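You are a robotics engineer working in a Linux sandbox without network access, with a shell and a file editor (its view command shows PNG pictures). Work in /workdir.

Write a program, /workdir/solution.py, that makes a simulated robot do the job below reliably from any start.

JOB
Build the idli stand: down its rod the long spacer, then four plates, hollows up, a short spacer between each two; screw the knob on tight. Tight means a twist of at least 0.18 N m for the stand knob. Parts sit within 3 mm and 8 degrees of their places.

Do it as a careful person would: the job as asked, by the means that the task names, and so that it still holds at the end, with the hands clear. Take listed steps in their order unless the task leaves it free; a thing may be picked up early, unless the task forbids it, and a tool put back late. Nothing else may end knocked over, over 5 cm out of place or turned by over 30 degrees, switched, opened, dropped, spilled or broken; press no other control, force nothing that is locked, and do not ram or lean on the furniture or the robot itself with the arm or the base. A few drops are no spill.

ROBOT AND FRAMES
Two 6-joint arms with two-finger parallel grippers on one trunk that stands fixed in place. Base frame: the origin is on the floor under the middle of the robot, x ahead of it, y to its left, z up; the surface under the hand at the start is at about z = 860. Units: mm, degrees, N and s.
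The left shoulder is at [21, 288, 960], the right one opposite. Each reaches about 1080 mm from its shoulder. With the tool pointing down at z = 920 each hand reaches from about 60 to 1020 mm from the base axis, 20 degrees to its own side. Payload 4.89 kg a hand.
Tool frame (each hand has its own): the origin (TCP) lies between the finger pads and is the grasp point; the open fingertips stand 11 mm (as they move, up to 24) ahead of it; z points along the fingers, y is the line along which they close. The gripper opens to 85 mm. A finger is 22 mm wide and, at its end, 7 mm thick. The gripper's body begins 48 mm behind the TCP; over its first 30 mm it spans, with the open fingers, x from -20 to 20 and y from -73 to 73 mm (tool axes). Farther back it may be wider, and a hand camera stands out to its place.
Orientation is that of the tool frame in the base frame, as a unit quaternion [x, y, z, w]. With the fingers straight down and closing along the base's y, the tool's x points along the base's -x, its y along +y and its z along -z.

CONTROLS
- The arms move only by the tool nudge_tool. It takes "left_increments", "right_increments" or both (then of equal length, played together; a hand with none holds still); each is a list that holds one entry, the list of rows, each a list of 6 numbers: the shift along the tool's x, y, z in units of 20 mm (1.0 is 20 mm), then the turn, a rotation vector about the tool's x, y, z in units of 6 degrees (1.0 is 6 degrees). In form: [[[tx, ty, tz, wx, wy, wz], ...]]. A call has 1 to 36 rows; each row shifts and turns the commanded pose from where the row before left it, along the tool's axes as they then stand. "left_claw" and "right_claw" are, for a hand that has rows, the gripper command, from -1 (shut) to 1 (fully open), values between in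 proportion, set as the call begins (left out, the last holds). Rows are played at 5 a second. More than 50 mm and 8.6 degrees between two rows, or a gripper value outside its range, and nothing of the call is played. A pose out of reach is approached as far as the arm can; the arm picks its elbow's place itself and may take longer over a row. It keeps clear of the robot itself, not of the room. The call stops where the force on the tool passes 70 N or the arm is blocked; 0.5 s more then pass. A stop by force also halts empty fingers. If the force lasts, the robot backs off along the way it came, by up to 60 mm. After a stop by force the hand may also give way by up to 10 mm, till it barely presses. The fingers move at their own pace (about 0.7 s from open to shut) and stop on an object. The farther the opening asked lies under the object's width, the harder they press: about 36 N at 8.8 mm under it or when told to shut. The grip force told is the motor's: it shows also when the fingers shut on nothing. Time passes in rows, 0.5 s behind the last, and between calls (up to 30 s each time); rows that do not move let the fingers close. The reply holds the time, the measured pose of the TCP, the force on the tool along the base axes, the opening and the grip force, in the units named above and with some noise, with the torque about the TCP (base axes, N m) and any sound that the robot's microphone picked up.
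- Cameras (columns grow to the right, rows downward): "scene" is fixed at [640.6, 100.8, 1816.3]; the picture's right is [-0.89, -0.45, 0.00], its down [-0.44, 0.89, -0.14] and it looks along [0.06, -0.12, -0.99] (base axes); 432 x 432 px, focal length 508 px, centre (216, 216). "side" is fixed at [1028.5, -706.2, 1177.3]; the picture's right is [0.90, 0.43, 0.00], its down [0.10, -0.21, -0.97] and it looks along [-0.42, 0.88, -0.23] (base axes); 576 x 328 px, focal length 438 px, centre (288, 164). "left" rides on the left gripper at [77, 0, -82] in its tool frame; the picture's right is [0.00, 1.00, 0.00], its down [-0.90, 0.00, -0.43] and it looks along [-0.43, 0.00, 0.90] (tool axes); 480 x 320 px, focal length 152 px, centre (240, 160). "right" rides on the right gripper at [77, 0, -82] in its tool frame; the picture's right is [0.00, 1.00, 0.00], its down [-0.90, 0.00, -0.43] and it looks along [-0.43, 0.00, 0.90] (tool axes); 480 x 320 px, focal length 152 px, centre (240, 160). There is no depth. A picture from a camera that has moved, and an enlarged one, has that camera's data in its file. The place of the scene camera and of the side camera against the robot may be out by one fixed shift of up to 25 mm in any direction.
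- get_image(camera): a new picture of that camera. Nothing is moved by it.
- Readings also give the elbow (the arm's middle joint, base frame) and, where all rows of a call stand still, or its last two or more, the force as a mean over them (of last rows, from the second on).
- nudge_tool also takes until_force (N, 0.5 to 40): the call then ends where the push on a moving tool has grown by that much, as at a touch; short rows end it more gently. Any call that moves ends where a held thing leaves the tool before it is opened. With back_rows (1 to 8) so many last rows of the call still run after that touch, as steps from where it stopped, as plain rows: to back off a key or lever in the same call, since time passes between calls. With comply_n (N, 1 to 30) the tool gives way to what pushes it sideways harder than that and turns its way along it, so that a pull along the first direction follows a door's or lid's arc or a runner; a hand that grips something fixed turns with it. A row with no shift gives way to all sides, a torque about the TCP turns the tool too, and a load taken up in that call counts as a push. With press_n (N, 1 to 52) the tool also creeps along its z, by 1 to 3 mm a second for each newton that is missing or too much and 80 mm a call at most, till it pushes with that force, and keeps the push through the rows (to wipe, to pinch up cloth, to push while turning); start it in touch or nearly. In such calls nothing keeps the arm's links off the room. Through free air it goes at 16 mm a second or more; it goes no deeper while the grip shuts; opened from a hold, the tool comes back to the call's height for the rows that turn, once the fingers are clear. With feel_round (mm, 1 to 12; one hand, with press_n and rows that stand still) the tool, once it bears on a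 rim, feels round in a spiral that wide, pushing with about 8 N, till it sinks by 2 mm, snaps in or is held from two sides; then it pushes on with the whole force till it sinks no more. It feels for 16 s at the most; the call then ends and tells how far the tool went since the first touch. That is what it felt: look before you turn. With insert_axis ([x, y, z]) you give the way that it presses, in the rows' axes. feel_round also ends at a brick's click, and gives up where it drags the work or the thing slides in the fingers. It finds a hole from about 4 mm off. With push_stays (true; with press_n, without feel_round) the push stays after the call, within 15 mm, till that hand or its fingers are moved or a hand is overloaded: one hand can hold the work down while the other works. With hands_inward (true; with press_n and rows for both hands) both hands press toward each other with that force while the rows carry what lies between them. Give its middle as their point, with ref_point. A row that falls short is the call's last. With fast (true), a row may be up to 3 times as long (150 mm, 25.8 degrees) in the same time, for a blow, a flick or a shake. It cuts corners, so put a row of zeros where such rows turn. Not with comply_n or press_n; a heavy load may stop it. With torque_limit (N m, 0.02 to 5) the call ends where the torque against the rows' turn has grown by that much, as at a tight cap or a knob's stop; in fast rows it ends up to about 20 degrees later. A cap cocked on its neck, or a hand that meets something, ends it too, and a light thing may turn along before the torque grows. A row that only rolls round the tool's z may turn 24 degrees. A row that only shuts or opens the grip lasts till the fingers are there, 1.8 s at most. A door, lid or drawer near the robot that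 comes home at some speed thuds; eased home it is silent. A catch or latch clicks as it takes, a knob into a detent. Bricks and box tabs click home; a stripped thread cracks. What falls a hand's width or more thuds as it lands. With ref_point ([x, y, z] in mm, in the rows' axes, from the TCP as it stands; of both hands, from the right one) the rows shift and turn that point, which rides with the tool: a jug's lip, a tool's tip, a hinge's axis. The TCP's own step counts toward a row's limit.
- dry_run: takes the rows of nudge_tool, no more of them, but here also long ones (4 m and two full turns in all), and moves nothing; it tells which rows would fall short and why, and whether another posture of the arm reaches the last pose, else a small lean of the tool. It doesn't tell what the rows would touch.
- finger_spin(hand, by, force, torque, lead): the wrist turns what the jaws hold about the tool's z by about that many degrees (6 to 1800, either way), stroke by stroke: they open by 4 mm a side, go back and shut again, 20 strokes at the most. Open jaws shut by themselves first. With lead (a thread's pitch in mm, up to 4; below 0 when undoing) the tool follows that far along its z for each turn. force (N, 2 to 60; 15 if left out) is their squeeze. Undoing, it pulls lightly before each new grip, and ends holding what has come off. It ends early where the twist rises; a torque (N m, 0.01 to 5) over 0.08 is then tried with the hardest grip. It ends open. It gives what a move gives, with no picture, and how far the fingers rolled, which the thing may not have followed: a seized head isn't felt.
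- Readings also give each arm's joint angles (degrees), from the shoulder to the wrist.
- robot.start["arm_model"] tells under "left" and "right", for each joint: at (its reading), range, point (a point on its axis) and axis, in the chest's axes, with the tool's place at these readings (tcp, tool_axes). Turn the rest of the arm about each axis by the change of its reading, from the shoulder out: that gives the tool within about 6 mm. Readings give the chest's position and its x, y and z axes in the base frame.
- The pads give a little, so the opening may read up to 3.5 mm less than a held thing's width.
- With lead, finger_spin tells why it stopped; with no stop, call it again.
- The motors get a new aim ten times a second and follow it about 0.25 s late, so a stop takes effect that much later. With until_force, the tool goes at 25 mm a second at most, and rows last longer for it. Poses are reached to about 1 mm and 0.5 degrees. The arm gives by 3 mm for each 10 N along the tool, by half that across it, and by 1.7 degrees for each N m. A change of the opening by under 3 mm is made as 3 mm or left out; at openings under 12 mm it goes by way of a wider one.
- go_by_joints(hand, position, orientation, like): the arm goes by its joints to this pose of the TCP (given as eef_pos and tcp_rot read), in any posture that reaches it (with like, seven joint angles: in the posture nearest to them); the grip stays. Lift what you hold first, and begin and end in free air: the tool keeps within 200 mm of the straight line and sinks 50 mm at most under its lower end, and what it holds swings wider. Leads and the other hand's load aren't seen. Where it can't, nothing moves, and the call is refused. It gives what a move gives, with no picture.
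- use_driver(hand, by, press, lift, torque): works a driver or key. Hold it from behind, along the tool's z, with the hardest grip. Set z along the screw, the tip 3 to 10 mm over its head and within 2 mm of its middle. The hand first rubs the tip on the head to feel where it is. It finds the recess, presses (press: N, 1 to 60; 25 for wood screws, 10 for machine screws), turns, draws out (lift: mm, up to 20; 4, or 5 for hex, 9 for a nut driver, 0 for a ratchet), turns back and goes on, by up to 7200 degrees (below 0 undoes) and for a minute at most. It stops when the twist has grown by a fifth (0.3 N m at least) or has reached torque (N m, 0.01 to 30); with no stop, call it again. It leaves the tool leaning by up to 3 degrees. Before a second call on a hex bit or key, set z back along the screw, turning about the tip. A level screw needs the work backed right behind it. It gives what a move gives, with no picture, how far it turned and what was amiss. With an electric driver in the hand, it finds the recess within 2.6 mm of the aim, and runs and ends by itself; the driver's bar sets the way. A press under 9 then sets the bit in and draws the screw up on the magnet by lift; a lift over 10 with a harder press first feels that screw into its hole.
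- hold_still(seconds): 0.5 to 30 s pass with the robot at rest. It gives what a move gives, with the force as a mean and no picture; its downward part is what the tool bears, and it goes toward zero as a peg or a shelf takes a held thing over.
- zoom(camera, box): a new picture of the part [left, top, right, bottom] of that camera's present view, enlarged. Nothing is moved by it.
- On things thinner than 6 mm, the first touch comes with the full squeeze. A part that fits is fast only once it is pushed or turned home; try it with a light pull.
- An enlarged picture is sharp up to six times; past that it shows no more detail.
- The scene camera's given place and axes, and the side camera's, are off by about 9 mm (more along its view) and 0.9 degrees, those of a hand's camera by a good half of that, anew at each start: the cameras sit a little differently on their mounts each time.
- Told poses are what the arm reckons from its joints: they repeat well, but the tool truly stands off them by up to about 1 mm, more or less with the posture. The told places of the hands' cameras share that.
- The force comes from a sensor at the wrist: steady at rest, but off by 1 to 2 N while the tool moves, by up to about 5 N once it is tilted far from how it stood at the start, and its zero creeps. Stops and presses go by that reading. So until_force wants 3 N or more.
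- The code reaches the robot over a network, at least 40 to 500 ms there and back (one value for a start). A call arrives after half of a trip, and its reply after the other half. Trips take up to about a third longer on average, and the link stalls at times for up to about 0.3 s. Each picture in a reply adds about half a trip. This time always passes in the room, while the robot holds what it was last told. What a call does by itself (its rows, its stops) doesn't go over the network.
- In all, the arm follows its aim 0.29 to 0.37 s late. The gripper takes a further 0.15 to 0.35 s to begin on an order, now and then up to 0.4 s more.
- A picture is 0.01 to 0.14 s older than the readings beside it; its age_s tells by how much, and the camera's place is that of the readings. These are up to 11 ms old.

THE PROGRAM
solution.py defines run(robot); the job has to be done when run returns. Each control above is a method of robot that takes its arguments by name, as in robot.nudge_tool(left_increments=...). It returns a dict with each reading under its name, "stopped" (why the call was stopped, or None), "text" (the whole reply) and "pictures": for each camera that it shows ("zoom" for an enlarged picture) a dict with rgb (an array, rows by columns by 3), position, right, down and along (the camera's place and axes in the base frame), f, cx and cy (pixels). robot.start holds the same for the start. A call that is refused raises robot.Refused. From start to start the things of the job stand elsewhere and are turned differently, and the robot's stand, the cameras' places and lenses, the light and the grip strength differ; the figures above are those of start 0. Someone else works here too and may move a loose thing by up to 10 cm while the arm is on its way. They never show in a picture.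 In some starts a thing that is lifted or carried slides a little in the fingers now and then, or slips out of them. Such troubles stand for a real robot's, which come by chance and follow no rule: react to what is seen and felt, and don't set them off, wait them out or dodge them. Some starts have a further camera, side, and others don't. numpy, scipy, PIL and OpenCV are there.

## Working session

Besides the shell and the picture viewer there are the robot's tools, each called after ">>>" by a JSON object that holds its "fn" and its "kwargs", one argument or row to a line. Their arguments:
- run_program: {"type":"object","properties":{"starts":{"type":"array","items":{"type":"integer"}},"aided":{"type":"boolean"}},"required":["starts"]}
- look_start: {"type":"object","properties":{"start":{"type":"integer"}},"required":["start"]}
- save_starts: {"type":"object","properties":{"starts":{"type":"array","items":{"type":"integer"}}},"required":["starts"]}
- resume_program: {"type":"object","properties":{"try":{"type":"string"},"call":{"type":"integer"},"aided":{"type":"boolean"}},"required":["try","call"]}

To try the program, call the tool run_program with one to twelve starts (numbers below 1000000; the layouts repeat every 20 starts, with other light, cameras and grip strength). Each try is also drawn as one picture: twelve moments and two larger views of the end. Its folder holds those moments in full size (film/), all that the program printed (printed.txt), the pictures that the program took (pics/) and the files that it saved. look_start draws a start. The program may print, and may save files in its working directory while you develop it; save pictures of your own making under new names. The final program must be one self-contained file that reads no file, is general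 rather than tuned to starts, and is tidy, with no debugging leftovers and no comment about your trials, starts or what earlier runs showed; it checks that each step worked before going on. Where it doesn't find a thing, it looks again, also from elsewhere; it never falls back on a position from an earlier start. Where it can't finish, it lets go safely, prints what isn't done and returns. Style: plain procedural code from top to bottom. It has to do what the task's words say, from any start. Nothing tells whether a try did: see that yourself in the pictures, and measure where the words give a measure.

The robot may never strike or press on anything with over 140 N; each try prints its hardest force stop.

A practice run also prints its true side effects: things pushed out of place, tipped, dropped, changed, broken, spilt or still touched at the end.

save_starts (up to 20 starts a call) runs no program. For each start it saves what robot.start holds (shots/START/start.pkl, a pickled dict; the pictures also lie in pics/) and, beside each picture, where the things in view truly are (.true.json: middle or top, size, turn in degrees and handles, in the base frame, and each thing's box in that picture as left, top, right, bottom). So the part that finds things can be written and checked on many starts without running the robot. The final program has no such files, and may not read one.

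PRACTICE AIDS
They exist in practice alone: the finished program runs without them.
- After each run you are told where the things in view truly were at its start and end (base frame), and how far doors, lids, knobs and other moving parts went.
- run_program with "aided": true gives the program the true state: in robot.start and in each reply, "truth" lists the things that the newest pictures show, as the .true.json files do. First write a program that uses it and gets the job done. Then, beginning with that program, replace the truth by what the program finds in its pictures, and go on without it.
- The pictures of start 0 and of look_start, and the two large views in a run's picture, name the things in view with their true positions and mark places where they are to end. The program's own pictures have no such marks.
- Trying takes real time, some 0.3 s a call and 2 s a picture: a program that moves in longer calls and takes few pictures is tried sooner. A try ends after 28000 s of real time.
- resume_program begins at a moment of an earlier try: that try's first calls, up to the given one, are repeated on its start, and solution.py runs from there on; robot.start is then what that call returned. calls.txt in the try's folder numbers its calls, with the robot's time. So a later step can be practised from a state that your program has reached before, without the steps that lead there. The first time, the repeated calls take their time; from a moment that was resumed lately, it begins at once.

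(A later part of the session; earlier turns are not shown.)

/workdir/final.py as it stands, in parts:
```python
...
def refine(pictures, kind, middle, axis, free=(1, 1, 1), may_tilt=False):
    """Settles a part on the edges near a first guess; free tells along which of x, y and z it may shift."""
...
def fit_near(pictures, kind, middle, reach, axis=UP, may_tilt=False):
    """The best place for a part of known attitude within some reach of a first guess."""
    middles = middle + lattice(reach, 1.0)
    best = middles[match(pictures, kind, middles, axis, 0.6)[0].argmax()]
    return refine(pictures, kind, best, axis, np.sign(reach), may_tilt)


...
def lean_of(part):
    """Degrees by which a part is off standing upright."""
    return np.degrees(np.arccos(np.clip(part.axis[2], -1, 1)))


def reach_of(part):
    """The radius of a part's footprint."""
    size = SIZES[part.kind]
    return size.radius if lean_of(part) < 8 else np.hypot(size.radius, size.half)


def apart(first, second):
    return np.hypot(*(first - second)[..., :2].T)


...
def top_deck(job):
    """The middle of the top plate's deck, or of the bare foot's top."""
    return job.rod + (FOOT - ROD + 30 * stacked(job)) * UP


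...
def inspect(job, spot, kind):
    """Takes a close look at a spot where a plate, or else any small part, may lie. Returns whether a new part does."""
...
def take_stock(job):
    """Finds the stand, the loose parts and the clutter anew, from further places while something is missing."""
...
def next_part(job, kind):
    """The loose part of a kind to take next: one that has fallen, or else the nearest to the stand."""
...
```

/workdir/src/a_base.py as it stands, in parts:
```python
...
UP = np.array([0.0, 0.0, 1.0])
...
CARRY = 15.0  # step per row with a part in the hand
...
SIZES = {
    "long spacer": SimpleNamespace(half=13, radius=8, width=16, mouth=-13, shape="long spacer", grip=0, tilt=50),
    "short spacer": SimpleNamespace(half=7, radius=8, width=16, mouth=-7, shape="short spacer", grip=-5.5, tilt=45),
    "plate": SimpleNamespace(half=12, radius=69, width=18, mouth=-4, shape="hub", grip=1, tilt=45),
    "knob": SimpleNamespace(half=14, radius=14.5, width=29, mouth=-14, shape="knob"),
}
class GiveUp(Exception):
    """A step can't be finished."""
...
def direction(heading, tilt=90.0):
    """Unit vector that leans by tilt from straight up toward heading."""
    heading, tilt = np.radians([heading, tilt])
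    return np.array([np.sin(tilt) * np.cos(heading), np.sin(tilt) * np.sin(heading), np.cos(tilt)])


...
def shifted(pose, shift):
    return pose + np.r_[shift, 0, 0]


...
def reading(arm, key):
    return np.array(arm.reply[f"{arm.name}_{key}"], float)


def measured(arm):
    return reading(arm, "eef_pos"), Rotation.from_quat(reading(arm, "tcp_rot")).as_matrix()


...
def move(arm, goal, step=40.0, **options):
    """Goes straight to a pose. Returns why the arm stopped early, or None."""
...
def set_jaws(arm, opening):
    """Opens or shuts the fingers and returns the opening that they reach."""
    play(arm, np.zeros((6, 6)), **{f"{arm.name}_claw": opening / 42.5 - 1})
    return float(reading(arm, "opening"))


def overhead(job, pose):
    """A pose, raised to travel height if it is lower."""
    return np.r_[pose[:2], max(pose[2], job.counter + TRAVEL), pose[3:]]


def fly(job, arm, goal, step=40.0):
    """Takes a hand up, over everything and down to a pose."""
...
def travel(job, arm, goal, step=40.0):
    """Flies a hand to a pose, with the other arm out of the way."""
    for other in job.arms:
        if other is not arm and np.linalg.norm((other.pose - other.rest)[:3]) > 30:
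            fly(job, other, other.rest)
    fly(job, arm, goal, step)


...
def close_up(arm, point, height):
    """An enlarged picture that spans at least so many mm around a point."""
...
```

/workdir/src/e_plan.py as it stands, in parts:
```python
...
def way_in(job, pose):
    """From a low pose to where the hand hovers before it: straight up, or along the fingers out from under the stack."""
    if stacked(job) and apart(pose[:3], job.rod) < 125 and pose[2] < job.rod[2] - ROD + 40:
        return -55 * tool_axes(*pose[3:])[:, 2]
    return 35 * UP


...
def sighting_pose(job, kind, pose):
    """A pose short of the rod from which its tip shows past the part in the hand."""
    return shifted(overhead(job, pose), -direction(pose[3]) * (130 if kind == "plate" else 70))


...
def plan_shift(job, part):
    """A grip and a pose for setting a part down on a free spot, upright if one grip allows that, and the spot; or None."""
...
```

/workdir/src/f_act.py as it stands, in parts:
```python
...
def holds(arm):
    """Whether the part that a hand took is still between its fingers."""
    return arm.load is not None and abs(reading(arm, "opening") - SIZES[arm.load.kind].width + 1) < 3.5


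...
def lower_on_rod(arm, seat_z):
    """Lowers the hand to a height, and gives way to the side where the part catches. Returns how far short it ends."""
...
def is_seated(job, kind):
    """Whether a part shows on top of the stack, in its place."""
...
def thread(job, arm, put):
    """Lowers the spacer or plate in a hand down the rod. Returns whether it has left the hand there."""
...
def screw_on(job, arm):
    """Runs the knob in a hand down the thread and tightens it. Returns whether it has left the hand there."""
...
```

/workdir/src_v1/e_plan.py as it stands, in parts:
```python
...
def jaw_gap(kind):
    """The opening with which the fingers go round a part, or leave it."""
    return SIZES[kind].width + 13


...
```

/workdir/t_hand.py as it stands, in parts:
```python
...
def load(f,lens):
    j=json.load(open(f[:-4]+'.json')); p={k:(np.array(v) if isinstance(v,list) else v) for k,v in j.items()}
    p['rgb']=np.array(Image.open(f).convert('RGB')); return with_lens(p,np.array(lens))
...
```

```bash
cd /workdir && cat src/d_find.py src/e_plan.py
```

```text
# ---------------------------------------------------------------- finding the parts

def lean_of(part):
    """Degrees by which a part is off standing upright."""
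    return np.degrees(np.arccos(np.clip(part.axis[2], -1, 1)))


def reach_of(part):
    """The radius of a part's footprint."""
    size = SIZES[part.kind]
    return size.radius if lean_of(part) < 8 else np.hypot(size.radius, size.half)


def apart(first, second):
    return np.hypot(*(first - second)[..., :2].T)


def stacked(job):
    return job.done.count("plate")


def top_deck(job):
    """The middle of the top plate's deck, or of the bare foot's top."""
    return job.rod + (FOOT - ROD + 30 * stacked(job)) * UP


def seat_of(job, kind):
    """Where the middle of the next part belongs."""
    height = sum(SIZES[below].half - SIZES[below].mouth for below in job.done)
    return job.rod + (FOOT - ROD + height - SIZES[kind].mouth) * UP


def missing(job, *kinds):
    found = job.done + [part.kind for part in job.parts]
    return any(found.count(kind) < ORDER.count(kind) for kind in kinds)


def enlist(job, part):
    """Adds a part that was seen to the loose parts, if it is a new one. Returns whether it is."""
    if part.fit < 0.7 or not missing(job, part.kind) or apart(part.middle, job.rod) < 12:
        return False
    if any(apart(part.middle, other.middle) < 12 for other in job.parts):
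        return False
    if "spacer" in part.kind and part.axis[2] < 0:
        part.axis = -part.axis
    resting = floor_at(job, part.middle) + SIZES[part.kind].half
    if lean_of(part) < 5 and abs(part.middle[2] - resting) < 3:
        part.middle, part.axis = np.r_[part.middle[:2], resting], UP
    job.parts.append(part)
    return True


def inspect(job, spot, kind):
    """Takes a close look at a spot where a plate, or else any small part, may lie. Returns whether a new part does."""
    if kind == "plate":
        middle = np.r_[spot[:2], floor_at(job, spot, 30) + 12]
        pictures = look_round(job, middle, 170)
        return bool(pictures) and enlist(job, fit_near(pictures, kind, middle, (14, 14, 5), may_tilt=True))
    spot = np.r_[spot[:2], floor_at(job, spot)]
    pictures = look_round(job, spot + 12 * UP, 100)
    reach = (12, 12, 8 * (abs(off_board(job, spot)) < 25))
    parts = [fit_loose(pictures, small, spot + lattice(reach, 2.0)) for small in SMALL if pictures]
    return bool(parts) and enlist(job, max(parts, key=lambda part: part.fit * np.sqrt(part.length)))


def inspect_dish(job, middle):
    """Looks for small parts that have fallen into a plate or onto the foot, given the middle of its deck."""
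    pictures = look_round(job, middle + 8 * UP, 170)
    spots = middle + lattice((60, 60, 8), 2.0)
    spots = spots[(np.abs(apart(spots, middle) - 38) < 22) & (spots[:, 2] < middle[2] + 3)]
    for kind in SMALL:
        if pictures and missing(job, kind):
            enlist(job, fit_loose(pictures, kind, spots))


def survey(job, shift):
    """Pictures of the whole counter from both hands, with their bare surfaces marked."""
    pictures = []
    for arm in job.arms:
        own = []
        for x, y, heading, tilt in ((-280, 330, 110, 0), (-120, 200, 150, 0), (-30, 160, 100, 10), (-110, 60, 70, 40),
                                    (30, 120, 50, 25), (-170, 150, 45, 5), (-150, 330, 70, 15)):
            target = np.r_[job.middle + shift + [x, -y * arm.side], job.counter]
            own.append(overlook(job, arm, target, heading * arm.side, tilt))
        if arm.counter is None:
            calibrate(job, arm, own)
            own = [with_lens(picture, arm.lens) for picture in own]
        pictures += own
    job.counter = np.mean([arm.counter for arm in job.arms])
    mark_bare(job, pictures)
    trace_board(job, pictures)
    trace_front(job, pictures)
    return pictures


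def find_stand(job, pictures, former):
    """Finds the rod's tip, where it was before, or by way of the foot or the top plate. Returns whether it did."""
    foot = round_patches(job, pictures, [job.counter + BOARD + 8], 45, 51)
    stack = round_patches(job, pictures, [job.counter + BOARD + FOOT + 33 + 30 * max(stacked(job) - 1, 0)], 66, 72)
    for spot in [*former, *foot[:0 if stacked(job) else 4], *stack[:4]]:
        guess = np.r_[spot[:2], floor_at(job, spot, 20) + ROD]
        close = look_round(job, guess, 50)
        tip = fit_near(close, "rod", guess, (12, 12, 0)) if close else None
        if tip is not None and tip.fit > 0.55:
            job.rod = tip.middle
            return True
    return False


def find_parts(job, pictures):
    """Looks closely at whatever may be one of the missing parts."""
    board = job.counter + BOARD
    for spot in round_patches(job, pictures, [board + 15], 66, 72)[:8]:
        plates = [part.middle for part in job.parts if part.kind == "plate"]
        if missing(job, "plate") and min(apart(spot, middle) for middle in plates + [job.rod]) > 90:
            inspect(job, spot, "plate")
    misses = 0
    for spot in round_patches(job, pictures, [board + 4, board + 14, board + 26], 6, 18):
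        taken = apart(spot, job.rod) < 48 or any(apart(spot, part.middle) < reach_of(part) for part in job.parts)
        if not taken and misses < 6 and missing(job, *SMALL):
            misses += not inspect(job, spot, None)
    for deck in [top_deck(job)] + [part.middle for part in job.parts if part.kind == "plate"]:
        if missing(job, *SMALL):
            inspect_dish(job, deck)


def take_stock(job):
    """Finds the stand, the loose parts and the clutter anew, from further places while something is missing."""
    former_rod, former_parts = [] if job.rod is None else [job.rod], job.parts
    job.rod, job.parts = None, []
    for shift in ((0, 0), (-90, -120), (-90, 120)):
        pictures = survey(job, np.array(shift))
        if job.rod is None and not find_stand(job, pictures, former_rod):
            continue
        while former_parts:
            part = former_parts.pop()
            inspect(job, part.middle, part.kind)
        find_parts(job, pictures)
        map_clutter(job, pictures)
        if not missing(job, *SIZES):
            break
    if job.rod is None:
        raise GiveUp("the stand was not found")


def next_part(job, kind):
    """The loose part of a kind to take next: one that has fallen, or else the nearest to the stand."""
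    if not any(part.kind == kind for part in job.parts):
        take_stock(job)
    parts = [part for part in job.parts if part.kind == kind]
    if not parts:
        raise GiveUp(f"no {kind} was found")
    return min(parts, key=lambda part: (part.axis is UP, apart(part.middle, job.rod)))


# ---------------------------------------------------------------- planning grips
# A grip names the arm, its pose, the part's width between the fingers and the gap with which they go round it.

CORNER = np.array([-11.0, 0.0, 24.3])  # the fingers' lowest corner in the tool frame, at a positive tilt
KNOB_HOLD = np.array([0.0, 0.0, 20.7])  # the knob's middle in the tool frame while it is screwed on
HOLLOW = 34.0  # radius of the sphere that a plate's hollow is cut from


@lru_cache(maxsize=None)
def hand_balls(opening):
    """Balls (x, y, z, radius) in the tool frame that enclose the hand; those of radius 2 are the fingertips."""
    half = opening / 2
    balls = [(0, 0, z, 40) for z in (-115, -145, -175, -205)] + [(0, 0, -242, 52), (84, 0, -96, 22), (58, 0, -115, 12)]
    for x, y in product((-1, 1), repeat=2):
        balls += [(9 * x, y * (half + 5), 22.3, 2), (3 * x, y * (half + 5), 22.3, 2), (9 * x, y * (half + 2), 22.3, 2),
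                  (6 * x, y * (half + 3.5), 13, 4.5), (6 * x, y * (half + 5), 1, 7), (10 * x, y * (half + 10), -18, 10),
                  (8 * x, y * (half + 22), -35, 12), (-45, 8 * y, -100 + 9 * x, 14), (0, y * (39 + 17 * x), -66, 20)]
    return np.array(balls, float)


def surroundings(job, near, without=None, stand=True):
    """What stands around a place, as columns (x, y, radius, bottom, top), and the hollow that a part lies in."""
    base = job.rod[2] - ROD
    columns, hollow = [], None
    dishes = [(part.middle, 0, part is without) for part in job.parts if part.kind == "plate"]
    if stand:
        for radius, top in ((3, job.rod[2]), (9, seat_of(job, "knob")[2] - 14), (48, base + FOOT - 3)):
            columns.append((*job.rod[:2], radius, 0, top))
        dishes += [(top_deck(job), base + 36, False)] * (stacked(job) > 0)
    for middle, bottom, in_hand in dishes:
        columns += [(*(middle + 66 * direction(heading))[:2], 4, bottom + 4, middle[2] + 3) for heading in range(0, 360, 6)]
        columns += [(*middle[:2], 66, bottom, middle[2] - 0.5)] * (not in_hand)
        if without is not None and not in_hand and apart(without.middle, middle) < 55:
            underside = without.middle[2] - depth_under(without.kind, without.axis)
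            if -16 < underside - middle[2] < -4:
                hollow = np.r_[without.middle[:2], middle[2] - 12 + HOLLOW]
    for part in job.parts:
        if part is not without:
            radius = 9 if part.kind == "plate" else reach_of(part)
            columns.append((*part.middle[:2], radius, 0, part.middle[2] + depth_under(part.kind, -part.axis)))
    # Where the pictures leave the clutter's height open, its upper part is only to be avoided if possible.
    capped = np.minimum(job.clutter, [np.inf] * 4 + [job.counter + 50])
    firm, doubtful = np.vstack([np.reshape(columns, (-1, 5)), capped]), job.clutter[job.clutter[:, 4] > capped[:, 4]]
    return SimpleNamespace(firm=firm[apart(firm[:, :3], near) < 350], doubtful=doubtful, hollow=hollow)


def gaps_to(columns, balls, overhangs):
    """The gap between each ball and each column; unless overhangs count, the columns reach down to the counter."""
    sideways = np.hypot(balls[:, :1] - columns[:, 0], balls[:, 1:2] - columns[:, 1]) - columns[:, 2]
    upward = np.maximum(balls[:, 2:3] - columns[:, 4], (columns[:, 3] - balls[:, 2:3]) * overhangs)
    return np.hypot(np.maximum(sideways, 0), np.maximum(upward, 0)) - balls[:, 3:]


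def way_in(job, pose):
    """From a low pose to where the hand hovers before it: straight up, or along the fingers out from under the stack."""
    if stacked(job) and apart(pose[:3], job.rod) < 125 and pose[2] < job.rod[2] - ROD + 40:
        return -55 * tool_axes(*pose[3:])[:, 2]
    return 35 * UP


def room(job, arm, pose, gap, around):
    """A score for the room that the hand has at a pose and on its way in; None where it can't take the pose."""
    way = way_in(job, pose)
    wrist = wrist_of(arm, pose)
    if wrist is None or wrist_of(arm, overhead(job, shifted(pose, way))) is None:
        return None
    tips, rest = 8.0, 20.0
    for share in (0, 1) if way[0] == 0 else (0, 0.25, 0.5, 0.75, 1):
        balls = hand_balls(gap + 12 * (share == 1))
        middles = np.vstack([pose[:3] + balls[:, :3] @ tool_axes(*pose[3:]).T, wrist]) + share * way
        balls = np.c_[middles, np.r_[balls[:, 3], np.full(len(wrist), 52)]]
        if np.any(middles[:, 2] - floor_at(job, middles, balls[:, 3]) < balls[:, 3] * 1.2 - 1):
            return None
        gaps = gaps_to(around.firm, balls, share < 1)
        if around.hollow is not None:
            inside = HOLLOW - np.linalg.norm(middles - around.hollow, axis=1) - balls[:, 3]
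            gaps = np.where(around.firm[:, 2] == 66, np.maximum(gaps, inside[:, None]), gaps)
        gaps = gaps.min(1, initial=20.0)
        tips, rest = min(tips, gaps[balls[:, 3] < 5].min()), min(rest, gaps[balls[:, 3] > 5].min())
        if tips < 0 or rest < 1:
            return None
    return tips + 0.6 * rest + 0.4 * gaps_to(around.doubtful, balls - np.r_[way, 0], False).min(initial=10.0)


def ranked(job, arm, poses, width, around, askew=0):
    """The grips at those of some poses that leave the hand room, the roomiest and easiest first."""
    grips = []
    for pose in poses:
        for margin in (13, 6):
            score = room(job, arm, pose, round(width) + margin, around)
            if score is not None:
                score += margin - abs(pose[3] - (65 + askew) * arm.side) / 25 + job.doubt * job.chance.normal()
                grips.append(SimpleNamespace(arm=arm, pose=pose, width=width, gap=width + margin, score=score))
                break
    return sorted(grips, key=lambda grip: -grip.score)


def passable(job, arm, start, end):
    return all(wrist_of(arm, pose) is not None for pose in between(overhead(job, start), overhead(job, end)))


def sighting_pose(job, kind, pose):
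    """A pose short of the rod from which its tip shows past the part in the hand."""
    return shifted(overhead(job, pose), -direction(pose[3]) * (130 if kind == "plate" else 70))


def plan_threading(job, part):
    """A grip for an upright spacer or plate, with the pose in which to seat it, or None."""
    size, seat = SIZES[part.kind], seat_of(job, part.kind)
    ends = (part.middle, surroundings(job, part.middle, part)), (seat, surroundings(job, seat, part, stand=False))
    plans = []
    for arm in job.arms:
        picks, puts = (ranked(job, arm, [pose_with(CORNER, middle + size.grip * UP, heading, size.tilt)
                                         for heading in arm.side * np.arange(0, 400, 10)], size.width, around)
                       for middle, around in ends)
        plans += [(pick, put) for pick, put in product(picks[:6], puts[:6])
                  if passable(job, arm, pick.pose, sighting_pose(job, part.kind, put.pose))]
    return max(plans, key=lambda plan: plan[0].score + plan[1].score, default=None)


def stroke_range(arm, place):
    """The highest and the lowest heading at which the upright tool can stand at a place, or None."""
    headings = [heading for heading in arm.side * np.arange(-90, 450, 5)
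                if wrist_of(arm, np.r_[place, heading, 0]) is not None]
    return (max(headings) - 5, min(headings) + 5) if len(headings) > 20 else None


def screwing_arms(job):
    return [arm for arm in job.arms if stroke_range(arm, job.rod + 95 * UP)]


def plan_screwing(job, part):
    """A grip from above for the upright knob, or None."""
    around, grips = surroundings(job, part.middle, part), []
    for arm in screwing_arms(job):
        poses = [pose_with(KNOB_HOLD, part.middle, heading, 0) for heading in arm.side * np.arange(0, 400, 10)]
        grips += ranked(job, arm, poses, SIZES["knob"].width, around)[:1]
    grip = max(grips, key=lambda grip: grip.score - np.linalg.norm(job.rod - grip.arm.base) / 50, default=None)
    return grip and (grip, None)


def free_spots(job, part):
    """Level, roomy places for setting a part down, the best first."""
    spots = level_grid(job, 40.0, 0.0).reshape(-1, 3)
    spots = spots[(np.abs(off_board(job, spots)) > reach_of(part) + 15) & (spots[:, 0] > job.front + 150)
                  & (np.abs(apart(spots, job.rod) - 280) < 130)]
    spots[:, 2] = floor_at(job, spots)
    arms = screwing_arms(job) if part.kind == "knob" else job.arms
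    scored = []
    for spot in spots:
        columns = surroundings(job, spot, part).firm
        gap = (apart(columns[:, :3], spot) - columns[:, 2]).min(initial=120)
        if gap > reach_of(part) + 25 and min(apart(spot, arm.base) for arm in arms) < 720:
            scored.append((gap - apart(spot, part.middle) / 10, spot))
    return [spot for _, spot in sorted(scored, key=lambda entry: -entry[0])[:12]]


@lru_cache(maxsize=None)
def holding_point(kind, *bounds):
    """Where in the tool frame to hold a part's middle, or None. Each bound is a tilt of the tool, and how far
    the fingers may then reach down from that middle."""
    if kind == "knob":
        return np.array([0.0, 0.0, 18.0])
    if kind == "plate":
        return CORNER - tool_axes(0, bounds[0][0]).T @ UP
    points = np.array([0, 0, 14.0]) + lattice((16, 0, 16), 0.5)
    for tilt, depth in bounds:
        up = tool_axes(0, tilt).T @ UP
        points = points[points @ up - min(up @ CORNER, up @ (CORNER * [-1, 1, 1])) <= depth]
    return points[np.linalg.norm(points - [0, 0, 14], axis=1).argmin()] if len(points) else None


def handlings(part, heading, tilt):
    """Ways to hold a part with the tool turned so, and to tip it by tilting the tool:
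    their merit, the held point, the tool's tilt afterwards, and the part's depth under its middle then."""
    endwise = abs(part.axis @ direction(heading + 90))
    depth = depth_under(part.kind, part.axis)
    first = (tilt, round(depth - 1.5, 1))
    for higher in (0,) if part.kind == "plate" else (0, 3.5) if endwise < 0.9 else (0, 3.5, 7):
        hold = holding_point(part.kind, first) - higher * tool_axes(0, tilt).T @ UP
        yield -2 * higher - 60 * endwise * np.sqrt(1 - min(endwise, 1) ** 2), hold, tilt, depth
    if endwise > 0.12 or part.kind == "plate":
        return
    # Raising the tool's tilt takes as much off the part's lean toward the heading.
    toward = np.degrees(np.arctan2(part.axis @ direction(heading), part.axis[2]))
    goals = {0: 100} | ({180: 100, -180: 100} if part.kind != "knob" else {90: 50, -90: 50} if abs(toward) > 100 else {})
    for goal, merit in goals.items():
        after, depth = np.clip(tilt + toward - goal, -45, 60), depth_under(part.kind, direction(0, goal))
        hold = holding_point(part.kind, first, (round(after), round(depth + 2.5, 1)))
        if abs(tilt + toward - goal - after) < 6 and hold is not None:
            yield merit, hold, after, depth


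def plan_shift(job, part):
    """A grip and a pose for setting a part down on a free spot, upright if one grip allows that, and the spot; or None."""
    around = surroundings(job, part.middle, part)
    bearing = np.degrees(np.arctan2(part.axis[1], part.axis[0]))
    options = []
    for arm, heading in product(job.arms, bearing + 15 * np.arange(-38, 39)):
        endwise = part.axis @ direction(heading + 90)
        width = SIZES[part.kind].width if part.kind == "plate" else sum(
            depth_under(part.kind, direction(0, np.degrees(np.arccos(sign * endwise)))) for sign in (-1, 1))
        for tilt in (45,) if part.kind == "plate" else range(-45, 61, 15):
            if wrist_of(arm, np.r_[part.middle, heading, tilt]) is not None:
                for merit, hold, after, depth in handlings(part, heading, tilt):
                    for grip in ranked(job, arm, [pose_with(hold, part.middle, heading, tilt)], width, around):
                        grip.score += merit - (abs(tilt - 10) + abs(after - 10)) / 20
                        options.append((grip, hold, after, depth, np.degrees(np.arcsin(abs(endwise)))))
    spots = [(spot, surroundings(job, spot, part)) for spot in free_spots(job, part)]
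    for grip, hold, after, depth, askew in sorted(options, key=lambda option: -option[0].score)[:40]:
        for spot, there in spots:
            poses = [pose_with(hold, spot + (depth + 4) * UP, heading, after) for heading in grip.arm.side * np.arange(30, 170, 15)]
            for put in ranked(job, grip.arm, poses, grip.width, there, askew):
                if passable(job, grip.arm, grip.pose, put.pose):
                    return grip, put, spot
    return None
```

```bash
cd /workdir && cat src/f_act.py; cat dev.py
```

```text
# ---------------------------------------------------------------- handling the parts

def holds(arm):
    """Whether the part that a hand took is still between its fingers."""
    return arm.load is not None and abs(reading(arm, "opening") - SIZES[arm.load.kind].width + 1) < 3.5


def feel(arm, goal, force=5.0):
    """Goes to a pose slowly and stops at a touch. Returns how far short of it the hand ends."""
    move(arm, goal, step=5, until_force=force)
    return np.linalg.norm((arm.pose - goal)[:3])


def let_go(job, arm, kind):
    """Opens the fingers round a part and takes the hand up and away."""
    set_jaws(arm, jaw_gap(kind))
    arm.load = None
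    feel(arm, shifted(arm.pose, 30 * UP), 10)
    move(arm, overhead(job, arm.pose))


def pick_up(job, arm, part, pose):
    """Checks that a part is still there, takes it and lifts it. Returns whether the hand holds it."""
    size = SIZES[part.kind]
    job.parts = [other for other in job.parts if other is not part]
    travel(job, arm, overhead(job, pose))
    set_jaws(arm, jaw_gap(part.kind) + 12)
    job.blocked = all(feel(arm, shifted(pose, 35 * UP), 8) > 5 for _ in range(2))
    picture = close_up(arm, part.middle + (size.half - 3) * part.axis, 55)
    seen = fit_near([picture], size.shape, part.middle, (5, 5, 0), part.axis)
    if job.blocked or seen.fit < 0.55:
        move(arm, overhead(job, arm.pose))
        return False
    pose, part.middle = shifted(pose, seen.middle - part.middle), seen.middle
    set_jaws(arm, jaw_gap(part.kind))
    move(arm, shifted(pose, 30 * UP))
    short = feel(arm, pose)
    if short > 1.5:
        move(arm, shifted(arm.pose, 1.5 * UP))
        set_jaws(arm, size.width + 4)
        short = feel(arm, pose)
    job.blocked = short > 6
    if not job.blocked:
        if short > 0.7:
            move(arm, shifted(arm.pose, 0.7 * UP))
        set_jaws(arm, 0)
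        arm.load = SimpleNamespace(kind=part.kind, pose=arm.pose, point=arm.axes.T @ (part.middle - arm.pose[:3]))
    if not holds(arm):
        let_go(job, arm, part.kind)
        return False
    overlap = SIZES["plate"].radius + reach_of(part) + 6 - apart(part.middle, job.rod)
    if overlap > 0 and part.middle[2] < top_deck(job)[2] - 20:
        outward = (part.middle - job.rod)[:2] / apart(part.middle, job.rod)
        feel(arm, shifted(arm.pose, np.r_[overlap * outward, 4]), 10)
    move(arm, overhead(job, arm.pose), CARRY)
    return holds(arm)


def set_down(job, arm, pose=None):
    """Sets what a hand still holds down by touch, at about a pose, or back where it was taken."""
    if holds(arm):
        pose = arm.load.pose if pose is None else pose
        fly(job, arm, overhead(job, pose), CARRY)
        for _ in range(3):
            if not holds(arm) or feel(arm, shifted(pose, -8 * UP), 4) < 14:
                break
        let_go(job, arm, arm.load.kind)
    arm.load = None


def track_down(job, kind, spot):
    """Looks for a part where it should be; if it isn't there, or the hand met something, for everything."""
    if not inspect(job, spot, kind) or job.blocked:
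        take_stock(job)


def shift_part(job, part):
    """Sets a part that can't be used as it lies, or else one in its way, on a free spot, turned toward upright."""
    for other in sorted(job.parts, key=lambda other: apart(other.middle, part.middle)):
        plan = plan_shift(job, other) if apart(other.middle, part.middle) < reach_of(other) + 100 else None
        if plan is not None:
            arm, pick, put, spot = plan
            taken = pick_up(job, arm, other, pick)
            set_down(job, arm, put)
            track_down(job, other.kind, spot if taken else other.middle)
            return
    raise GiveUp(f"the {part.kind} lies where no hand can take it")


def in_hand(arm):
    """The mouth of the held part's bore in the tool frame; None if the part is gone or has slid too far."""
    if not holds(arm):
        return None
    kind, size = arm.load.kind, SIZES[arm.load.kind]
    place, axes = measured(arm)
    due = place + axes @ arm.load.point
    picture = close_up(arm, due + (size.half - 3) * UP, 45)
    seen = fit_near([picture], size.shape, due, (4, 4, 10), may_tilt=kind != "plate")
    if kind == "plate":
        seen = refine([close_up(arm, due, 170)], kind, seen.middle, UP, may_tilt=True)
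    if seen.fit < 0.4 or apart(seen.middle, due) > 3 or abs(seen.middle - due)[2] > size.slide or lean_of(seen) > size.lean:
        return None
    return axes.T @ (seen.middle + size.mouth * seen.axis - place)


def sight_rod(job, arm, poses):
    """Corrects the rod's place by what the hand's own camera sees from some poses. Returns whether it is there."""
    pictures = []
    for pose in poses:
        fly(job, arm, pose, CARRY)
        if not holds(arm):
            return False
        pictures.append(close_up(arm, job.rod, 45))
    tip = fit_near(pictures, "rod", job.rod, (8, 8, 0))
    job.blocked = tip.fit < 0.55
    if not job.blocked:
        job.rod = tip.middle
    return not job.blocked


def lower_on_rod(arm, seat_z):
    """Lowers the hand to a height, and gives way to the side where the part catches. Returns how far short it ends."""
    free = reading(arm, "force")
    for _ in range(10):
        feel(arm, np.r_[arm.pose[:2], seat_z - 7, arm.pose[3:]], 4)
        short = arm.pose[2] - seat_z
        if short < 3.5 or not holds(arm):
            break
        push = (reading(arm, "force") - free)[:2]
        move(arm, shifted(arm.pose, np.r_[0.5 * push / max(np.linalg.norm(push), 0.5), 1.5]))
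    return short


def is_seated(job, kind):
    """Whether a part shows on top of the stack, in its place."""
    size, seat = SIZES[kind], seat_of(job, kind)
    pictures = look_round(job, seat + size.half * UP, 60)
    seen = fit_near(pictures, size.shape, seat, (6, 6, 17))
    if seen.fit < 0.5 or not -3.5 < seen.middle[2] - seat[2] < 2.2:
        return False
    job.rod = np.r_[seen.middle[:2], job.rod[2]]
    return True


def thread(job, arm, put):
    """Lowers the spacer or plate in a hand down the rod. Returns whether it has left the hand there."""
    kind = arm.load.kind
    sighting, sideways = sighting_pose(job, kind, put), 35 * direction(put[3] + 90)
    for _ in range(3):
        mouth = in_hand(arm) if sight_rod(job, arm, [shifted(sighting, sideways), shifted(sighting, -sideways)]) else None
        if mouth is None:
            break
        above = pose_with(mouth, job.rod + 15 * UP, *put[3:])
        fly(job, arm, above, CARRY)
        depth = job.rod[2] - seat_of(job, kind)[2] - SIZES[kind].mouth
        if not holds(arm) or lower_on_rod(arm, above[2] - 15 - depth) < depth - 10 or not holds(arm):
            set_jaws(arm, jaw_gap(kind))
            arm.load = None
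            feel(arm, shifted(arm.pose, -50 * arm.axes[:, 2]), 8)
            return True
    return False


def twist(arm, angle, step, **options):
    """Turns the upright tool clockwise, as seen from above. Returns why it stopped early, or None."""
    count = int(np.ceil(angle / step))
    stopped = play(arm, [[0, 0, 0, 0, 0, angle / count / 6]] * count, **options)
    place, arm.axes = measured(arm)
    heading = np.degrees(np.arctan2(arm.axes[1, 0], arm.axes[0, 0]))
    arm.pose = np.r_[place, arm.pose[3] - (arm.pose[3] - heading + 10) % 360 + 10, 0]
    return stopped


def regrip(arm, pose):
    """Lets go of the knob on the rod, winds the wrist back to a pose and shuts the fingers again."""
    set_jaws(arm, jaw_gap("knob"))
    move(arm, shifted(arm.pose, 8 * UP))
    move(arm, shifted(pose, 4 * UP))
    move(arm, pose)
    idle = reading(arm, "wrist_torque")[2]
    set_jaws(arm, 0)
    return idle


def tighten(arm, idle):
    """Turns the seated knob on in small steps, pressing so that the foot stays put. Returns the twist that it took."""
    twists = [0.0]
    for press in np.linspace(24, 34, 20):
        twist(arm, 4, 2, press_n=press, push_stays=True)
        twists.append(abs(reading(arm, "wrist_torque")[2] - idle))
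        if min(twists[-2:]) > TIGHT:
            break
    return np.minimum(twists[1:], twists[:-1]).max()


def screw_on(job, arm):
    """Runs the knob in a hand down the thread and tightens it. Returns whether it has left the hand there."""
    first, last = stroke_range(arm, job.rod + 95 * UP)
    sightings = [np.r_[job.rod + 95 * UP, heading, 0] for heading in (first - 180, first)]
    mouth = in_hand(arm) if sight_rod(job, arm, sightings) else None
    if mouth is None:
        return False
    seated = pose_with(KNOB_HOLD, seat_of(job, "knob"), first, 0)
    on_tip = job.rod[2] - 3 + mouth[2]
    move(arm, np.r_[seated[:2], on_tip + 15, first, 0], CARRY)
    if not holds(arm):
        return False
    lower_on_rod(arm, on_tip - 1.5)
    for _ in range(14):
        stopped = holds(arm) and twist(arm, arm.pose[3] - last, 15, press_n=10, torque_limit=0.12)
        height = np.clip(arm.pose[2] - seated[2], 0, 6)
        idle = regrip(arm, shifted(seated, height * UP))
        if not holds(arm) or stopped and height < 3:
            break
    job.twist = tighten(arm, idle) if holds(arm) else 0.0
    let_go(job, arm, "knob")
    return True


def put_on(job, kind):
    """Gets the next part onto the rod, whatever befalls it on the way."""
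    for _ in range(16):
        part = next_part(job, kind)
        plan = None
        if lean_of(part) < 8:
            plan = plan_screwing(job, part) if kind == "knob" else plan_threading(job, part)
        if plan is None:
            shift_part(job, part)
            continue
        arm, pick, *put = plan
        left_there = pick_up(job, arm, part, pick) and (screw_on(job, arm) if kind == "knob" else thread(job, arm, *put))
        if left_there and is_seated(job, kind):
            return
        set_down(job, arm)
        track_down(job, kind, part.middle)
        if missing(job, kind) and is_seated(job, kind):
            return
    raise GiveUp(f"the {kind} could not be put on")


def run(robot):
    job = SimpleNamespace(arms=[make_arm(robot, "left"), make_arm(robot, "right")], counter=COUNTER, rod=None,
                          parts=[], done=[], blocked=False, twist=0.0)
    try:
        find_board(job)
        for kind in ORDER:
            put_on(job, kind)
            job.done.append(kind)
        if job.twist < 0.2:
            raise GiveUp("the knob could not be turned tight")
        print(f"The stand is built; its knob took a twist of {job.twist:.2f} N m.")
    except (GiveUp, robot.Refused) as trouble:
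        print(f"Not finished: {trouble}. Still to be put on: {', '.join(ORDER[len(job.done):]) or 'nothing'}.")
    for arm in job.arms:
        set_down(job, arm)
        fly(job, arm, arm.rest)


# ======================= development logging (not part of the final program)
import time as _time, pickle as _pickle
np.set_printoptions(precision=1,suppress=True,linewidth=220)
_G=SimpleNamespace(truth=[],clock=0,depth=0,calls=0,log=None,job=None)
_NAME={'knob':'stand knob','long spacer':'long spacer','short spacer':'short spacer','plate':'idli plate','hub':'idli plate','rod':'idli stand foot'}
def _say(*a):
    print('%4d %5.0f'%(_G.calls,_G.clock),'  '*_G.depth+' '.join(str(x) for x in a),file=_G.log,flush=True)
def _fmt(x):
    if isinstance(x,SimpleNamespace):
        if hasattr(x,'side'): return x.name
        if hasattr(x,'fit'):
            s='%s@%s lean%.1f fit%.2f'%(x.kind,x.middle,lean_of(x),x.fit)
            T=[t for t in _G.truth if t['name']==_NAME[x.kind]]
            if T:
                off=np.array([0,0,77.2 if x.kind=='rod' else 0])
                t=min(T,key=lambda t:np.linalg.norm(t['centre']+off-x.middle)); s+=' (err%s T%s)'%(x.middle-t['centre']-off,t['tilt'])
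            return s
        return ''
    if isinstance(x,(tuple,list)): return '('+','.join(_fmt(v) for v in x)+')' if len(x)<8 else '[..]'
    if isinstance(x,dict): return 'pic'
    if isinstance(x,np.ndarray) and x.size>12: return '[..]'
    if isinstance(x,(float,np.floating)): return '%.2f'%x
    return str(x)[:60] if isinstance(x,str) else str(x)
def _wrap(name,enter=False,extra=None):
    f=globals()[name]
    def g(*a,**k):
        if enter: _say('>',name,*[_fmt(v) for v in a]); _G.depth+=1
        t=_time.process_time()
        try: r=f(*a,**k)
        finally:
            if enter: _G.depth-=1
        dt=_time.process_time()-t
        _say('<' if enter else '-',name,*([] if enter else [_fmt(v) for v in a[1:2]]),'=',_fmt(r),extra(*a) if extra else '','%.0fs'%dt if dt>2 else '')
        return r
    globals()[name]=g
def _state(arm,*a): return 'at%s F%s Tz%.2f op%s'%(measured(arm)[0],reading(arm,'force'),reading(arm,'wrist_torque')[2],reading(arm,'opening'))
for _n in ('take_stock','pick_up','set_down','shift_part','thread','screw_on','track_down','inspect','inspect_dish','is_seated','in_hand'): _wrap(_n,True)
for _n in ('fit_near','fit_loose','plan_threading','plan_screwing','plan_shift','enlist'): _wrap(_n)
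for _n in ('feel','twist','regrip','lower_on_rod','tighten'): _wrap(_n,extra=_state)
_wrap('calibrate',extra=lambda job,arm,p:'%s %.2f'%(np.round(arm.lens,2).tolist(),arm.counter))
_wrap('trace_board',extra=lambda job,p:(job.board.middle,job.board.half) if hasattr(job,'board') else '')
_wrap('trace_front',extra=lambda job,p:job.front)
_wrap('map_clutter',extra=lambda job,p:len(job.clutter))
class _Robot:
    def __init__(s,r): s.r=r; s.start=r.start; s.Refused=r.Refused
    def __getattr__(s,n):
        def f(**k):
            r=getattr(s.r,n)(**k); _G.calls+=1; _G.clock=r.get('clock',_G.clock)
            if r.get('pictures'): _G.truth=r.get('truth',[])
            st=r.get('stopped')
            if st and 'as much as was asked' not in st and 'torque grew' not in st: _say('!! STOP',st[:150])
            for l in r['text'].split('\n'):
                if not l.startswith(('clock','left_','right_','chest','stopped','right joints','left joints')) and n=='nudge_tool' and l.strip(): _say('| ',l[:200])
            return r
        return f
_run=run
def run(robot):
    _G.log=open('log.txt','w'); _run(_Robot(robot)); print('cpu %.0f'%_time.process_time())
```

```bash
cd /workdir && cp -r src src_v2 && python3 - <<'EOF'
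import re
s=open('src/f_act.py').read()
a=s.index('def holds(arm):'); b=s.index('def lower_on_rod(')
new='''def holds(arm):
    """Whether the part that a hand took is still between its fingers."""
    return arm.load is not None and reading(arm, "opening") > 9


def feel(arm, goal, force=5.0):
    """Goes to a pose slowly and stops at a touch. Returns how far short of it the hand ends."""
    move(arm, goal, step=5, until_force=force)
    return np.linalg.norm((arm.pose - goal)[:3])


def let_go(job, arm, gap):
    """Opens the fingers round a part and takes the hand away."""
    set_jaws(arm, gap)
    arm.load = None
    feel(arm, shifted(arm.pose, way_in(job, arm.pose)), 10)
    move(arm, overhead(job, arm.pose))


def reach_round(job, part, grip):
    """Checks that a part is still there and brings the open fingers round it. Returns whether they got there."""
    arm, size = grip.arm, SIZES[part.kind]
    hover = shifted(grip.pose, grip.way)
    travel(job, arm, overhead(job, hover))
    set_jaws(arm, grip.gap + 12)
    job.blocked = all(feel(arm, hover, 8) > 5 for _ in range(2))
    picture = close_up(arm, part.middle + (size.half - 3) * part.axis, 55)
    seen = fit_near([picture], size.shape, part.middle, (5, 5, 0), part.axis)
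    if job.blocked or seen.fit < 0.55:
        return False
    grip.pose, part.middle = shifted(grip.pose, seen.middle - part.middle), seen.middle
    set_jaws(arm, grip.gap)
    move(arm, shifted(grip.pose, 0.85 * grip.way))
    back = grip.way / np.linalg.norm(grip.way)
    short = feel(arm, grip.pose)
    if short > 1.5:
        move(arm, shifted(arm.pose, 1.5 * back))
        set_jaws(arm, grip.width + 3)
        short = feel(arm, grip.pose)
    if short > 0.7:
        move(arm, shifted(arm.pose, 0.7 * back))
    job.blocked = short > 6
    return not job.blocked


def pick_up(job, part, grip):
    """Takes a part and lifts it. Returns whether the hand holds it."""
    arm = grip.arm
    job.parts = [other for other in job.parts if other is not part]
    if reach_round(job, part, grip):
        set_jaws(arm, 0)
        grip.pose = arm.pose
        arm.load = SimpleNamespace(kind=part.kind, grip=grip, point=arm.axes.T @ (part.middle - arm.pose[:3]))
    if not holds(arm):
        job.doubt += 2
        let_go(job, arm, max(grip.gap, reading(arm, "opening")))
        return False
    overlap = SIZES["plate"].radius + reach_of(part) + 6 - apart(part.middle + grip.way, job.rod)
    if overlap > 0 and part.middle[2] < top_deck(job)[2] - 20:
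        outward = (part.middle + grip.way - job.rod) * [1, 1, 0] / apart(part.middle + grip.way, job.rod)
        grip.way = overlap * outward + (grip.way if grip.way[0] else 4 * UP)
    feel(arm, shifted(grip.pose, grip.way), 10)
    move(arm, overhead(job, arm.pose), CARRY)
    return holds(arm)


def set_down(job, arm, put=None):
    """Sets what a hand still holds down by touch: as planned, or else back where it was taken."""
    if holds(arm):
        put = put or arm.load.grip
        fly(job, arm, overhead(job, shifted(put.pose, put.way)), CARRY)
        for shift in (put.way, 3 * UP, -8 * UP):
            for _ in range(2):
                if not holds(arm) or feel(arm, shifted(put.pose, shift), 4) < 18:
                    break
        let_go(job, arm, put.gap)
    arm.load = None


def track_down(job, kind, spot):
    """Looks for a part where it should be; if it isn't there, or the hand met something, for everything."""
    if not inspect(job, spot, kind) or job.blocked:
        take_stock(job)


def shift_part(job, part):
    """Sets a part that can't be used as it lies, or else one in its way, on a free spot, turned toward upright."""
    for other in sorted(job.parts, key=lambda other: apart(other.middle, part.middle)):
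        plan = plan_shift(job, other) if apart(other.middle, part.middle) < reach_of(other) + 100 else None
        if plan is not None:
            pick, put, spot = plan
            taken = pick_up(job, other, pick)
            set_down(job, put.arm, put)
            track_down(job, other.kind, spot if taken else other.middle)
            return
    raise GiveUp(f"the {part.kind} lies where no hand can take it")


def in_hand(arm):
    """The mouth of the held part's bore in the tool frame; None if the part is gone or sits askew."""
    if not holds(arm):
        return None
    kind, size = arm.load.kind, SIZES[arm.load.kind]
    place, axes = measured(arm)
    due = place + axes @ arm.load.point
    picture = close_up(arm, due + (size.half - 5) * UP, 50)
    seen = fit_near([picture], size.shape, due, (4, 4, 12), may_tilt=kind == "knob")
    if kind == "plate":
        seen = refine([close_up(arm, due, 170)], kind, seen.middle, UP, may_tilt=True)
    if seen.fit < 0.4 or apart(seen.middle, due) > 3 or lean_of(seen) > (3.5 if kind == "plate" else 7):
        return None
    return axes.T @ (seen.middle + size.mouth * seen.axis - place)


def sight_rod(job, arm, poses):
    """Corrects the rod's place by what the hand's own camera sees from some poses. Returns whether it is there."""
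    pictures = []
    for pose in poses:
        fly(job, arm, pose, CARRY)
        if not holds(arm):
            return False
        pictures.append(close_up(arm, job.rod, 45))
    tip = fit_near(pictures, "rod", job.rod, (15, 15, 0))
    job.blocked = tip.fit < 0.45
    if not job.blocked:
        job.rod = tip.middle
    return not job.blocked


'''
s=s[:a]+new+s[b:]
s=s.replace('''def thread(job, arm, put):
    """Lowers the spacer or plate in a hand down the rod. Returns whether it has left the hand there."""
    kind = arm.load.kind
    sighting, sideways = sighting_pose(job, kind, put), 35 * direction(put[3] + 90)
''','''def thread(job, kind, put):
    """Lowers the spacer or plate in a hand down the rod. Returns whether it has left the hand there."""
    arm = put.arm
    sighting, sideways = sighting_pose(job, kind, put.pose), 35 * direction(put.pose[3] + 90)
''')
s=s.replace("job.rod + 15 * UP, *put[3:])","job.rod + 15 * UP, *put.pose[3:])")
s=s.replace("set_jaws(arm, jaw_gap(kind))","set_jaws(arm, put.gap)")
s=s.replace('set_jaws(arm, jaw_gap("knob"))','set_jaws(arm, KNOB_GAP)')
s=s.replace('let_go(job, arm, "knob")','let_go(job, arm, KNOB_GAP)')
s=s.replace('''    for _ in range(16):
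        part = next_part(job, kind)''','''    job.doubt = 0
    for _ in range(20):
        part = next_part(job, kind)''')
s=s.replace('''        arm, pick, *put = plan
        left_there = pick_up(job, arm, part, pick) and (screw_on(job, arm) if kind == "knob" else thread(job, arm, *put))
        if left_there and is_seated(job, kind):
            return
        set_down(job, arm)
''','''        pick, put = plan
        left_there = pick_up(job, part, pick) and (screw_on(job, pick.arm) if kind == "knob" else thread(job, kind, put))
        if left_there and is_seated(job, kind):
            return
        set_down(job, pick.arm)
''')
s=s.replace("parts=[], done=[], blocked=False, twist=0.0)","parts=[], done=[], blocked=False, doubt=0, chance=np.random.default_rng(0), twist=0.0)")
open('src/f_act.py','w').write(s)
s=open('src/e_plan.py').read()
s=s.replace('''HOLLOW = 34.0''','''KNOB_GAP = 42.0  # opening with which the fingers pass round the knob on the rod
HOLLOW = 34.0''')
s=s.replace("grips.append(SimpleNamespace(arm=arm, pose=pose, width=width, gap=width + margin, score=score))","grips.append(SimpleNamespace(arm=arm, pose=pose, way=way_in(job, pose), width=width,\n                                             gap=width + margin, score=score))")
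s=s.replace("# A grip names the arm, its pose, the part's width between the fingers and the gap with which they go round it.","# A grip names the arm, its pose and its way in, the part's width between the fingers and the gap with which they\n# go round it. Grips are scored; after one has failed, job.doubt blurs the scores, so that others get their turn.")
open('src/e_plan.py','w').write(s)
EOF
grep -n "jaw_gap" src_v1/*.py | head -5; grep -n -A3 "def jaw_gap" src_v1/*.py; cat t_shift.py; cat ld.py
```

```text
src_v1/e_plan.py:62:def jaw_gap(kind):
src_v1/e_plan.py:81:                   jaw_gap(part.kind), obstacles(job, middle, part, stand=middle is not seat))
src_v1/e_plan.py:106:        for score, pick in ranked(job, arm, poses, jaw_gap("knob"), obstacles(job, part.middle, part))[:1]:
src_v1/e_plan.py:144:    spots, opening = free_spots(job, part), jaw_gap(part.kind)
src_v1/f_act.py:20:    set_jaws(arm, jaw_gap(part.kind) + 12)
src_v1/e_plan.py:62:def jaw_gap(kind):
src_v1/e_plan.py-63-    """The opening with which the fingers go round a part, or leave it."""
src_v1/e_plan.py-64-    return SIZES[kind].width + 13
src_v1/e_plan.py-65-
from t_plan import *
from multiprocessing import Pool
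def scene(seed):
    rng=np.random.default_rng(seed); s=list(J)[seed%8]; job=fresh(s)
    stage=rng.choice([0,2,4,6,8,8]); kind=ORDER[stage]
    for k in ORDER[:stage+1]:
        part=min([p for p in job.parts if p.kind==k],key=lambda p:apart(p.middle,job.rod)); job.parts=[p for p in job.parts if p is not part]
    job.done=ORDER[:stage]
    plates=[p for p in job.parts if p.kind=='plate']
    while True:
        where=rng.choice(['free','free','foot','plate','hollow','top','edge']); h=rng.uniform(0,360); b=rng.uniform(0,360)
        lean=rng.choice([90,90,90,0]) if kind!='knob' else rng.choice([0,67,93,180,150])
        r=SIZES[kind].radius
        if where=='free': xy=part.middle+rng.normal(size=3)*90
        if where=='foot': b=h+90+rng.normal()*15; xy=job.rod+direction(h)*(48+r+rng.uniform(1,12))
        if where in('plate','hollow') and not plates: continue
        if where=='plate': b=h+90+rng.normal()*15; xy=plates[rng.integers(len(plates))].middle+direction(h)*(69+r+rng.uniform(-2,6))
        if where=='edge': b=90+rng.normal()*10; xy=np.r_[job.board.middle+[-150-r-1,rng.uniform(-250,100)],0]
        z=floor_at(job,xy) if where not in('hollow','top') else 0
        if where=='hollow': c=plates[rng.integers(len(plates))].middle; xy=c+direction(h)*38; z=c[2]-11
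        if where=='top':
            if not stacked(job): continue
            c=top_deck(job); xy=c+direction(h)*38; z=c[2]-11
        axis=direction(b,lean)
        p=SimpleNamespace(kind=kind,middle=np.r_[xy[:2],z+depth_under(kind,axis)],axis=axis)
        if where not in('hollow','top'):
            if apart(p.middle,job.rod)<48+r or any(apart(p.middle,o.middle)<reach_of(o)+r-2 for o in job.parts): continue
            if (apart(job.clutter[:,:3],p.middle)<25).any() or p.middle[0]<job.front+10: continue
        job.parts.append(p); return s,job,p,where
def trial(seed):
    s,job,p,where=scene(seed); t=time.time(); out='%d s%d st%d %s %s lean%d %s r%.0f:'%(seed,s,len(job.done),p.kind,where,lean_of(p),np.round(p.middle),apart(p.middle,job.rod))
    for n in range(5):
        plan=None
        if lean_of(p)<8: plan=plan_screwing(job,p) if p.kind=='knob' else plan_threading(job,p)
        if plan: return out+' OK%d %.0fs'%(n,time.time()-t)
        for o in sorted(job.parts,key=lambda o:apart(o.middle,p.middle)):
            plan=plan_shift(job,o) if apart(o.middle,p.middle)<reach_of(o)+100 else None
            if plan: break
        if plan is None: return out+' FAIL'
        g,put,spot=plan
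        R=tool_axes(*put.pose[3:])@tool_axes(*g.pose[3:]).T
        o.axis=R@o.axis
        if 'spacer' in o.kind and o.axis[2]<0: o.axis=-o.axis
        if lean_of(o)<8: o.axis=UP
        elif lean_of(o)<120 : o.axis=direction(np.degrees(np.arctan2(o.axis[1],o.axis[0])),90 if o.kind!='knob' else 93 if lean_of(o)>80 else 67)
        o.middle=spot+depth_under(o.kind,o.axis)*UP
        out+=' [%s %s h%d t%d>%d w%d g%d]'%('self' if o is p else o.kind,g.arm.name[0],g.pose[3],g.pose[4],put.pose[4],g.width,g.gap-g.width)
    return out+' LOOP'
if __name__=='__main__':
    with Pool(os.cpu_count()) as P:
        for r in P.imap(trial,range(int(sys.argv[1]),int(sys.argv[2]))): print(r,flush=True)
import pickle,glob,time,sys,os
for _f in sorted(glob.glob('src/[a-z]_*.py')): exec(open(_f).read())
np.set_printoptions(precision=2,suppress=True,linewidth=200)
KIND={'stand knob':'knob','long spacer':'long spacer','short spacer':'short spacer','idli plate':'plate','idli stand foot':'foot'}
def tilt_of(a): return np.degrees(np.arccos(np.clip(a[2],-1,1)))
def draw(pic,part,col=(255,0,0),k=1,im=None):
    im=cv2.resize(pic['rgb'],None,fx=k,fy=k,interpolation=cv2.INTER_CUBIC) if im is None else im
    eye=pic['position']-part.middle; eye/=np.linalg.norm(eye); s=np.cross(part.axis,eye+1e-6); s/=np.linalg.norm(s)
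    A=np.array([np.cross(s,part.axis),s,part.axis])
    P=edges_seen(part.kind,3*round(np.degrees(np.arccos(part.axis@eye))/3))[0]@A+part.middle
    for u,v in project(pic,P)*k: cv2.circle(im,(int(u),int(v)),0 if k==1 else 1,col,-1)
    return im
import json,re
from PIL import Image
def loadpic(f,lens=None):
    j=json.load(open(f[:-4]+'.json')); p={k:(np.array(v) if isinstance(v,list) else v) for k,v in j.items()}
    p['rgb']=np.array(Image.open(f).convert('RGB')); return p if lens is None else with_lens(p,np.array(lens))
def runinfo(d):
    t=open(d+'/log.txt').read(); lens={};cs=[]
    for n,l,c in re.findall(r'calibrate (\w+) = None (\[.*\]) ([\d.]+)',t): lens[n]=eval(l); cs.append(float(c))
    m=re.search(r'trace_board \(pic,pic\) = True \(array\((\[.*?\])\)',t); mid=np.array(eval(m.group(1)))
    fs=[f for f in sorted(glob.glob(d+'/pics/*.png'),key=lambda f:int(os.path.basename(f).split('_')[0])) if re.search('(left|right).png',f) and '/000_' not in f]
    pics=[loadpic(f,lens[f.split('_')[-1][:-4]]) for f in fs]
    job=SimpleNamespace(counter=np.mean(cs),middle=mid,done=[],parts=[],rod=None)
    return job,pics,lens
```

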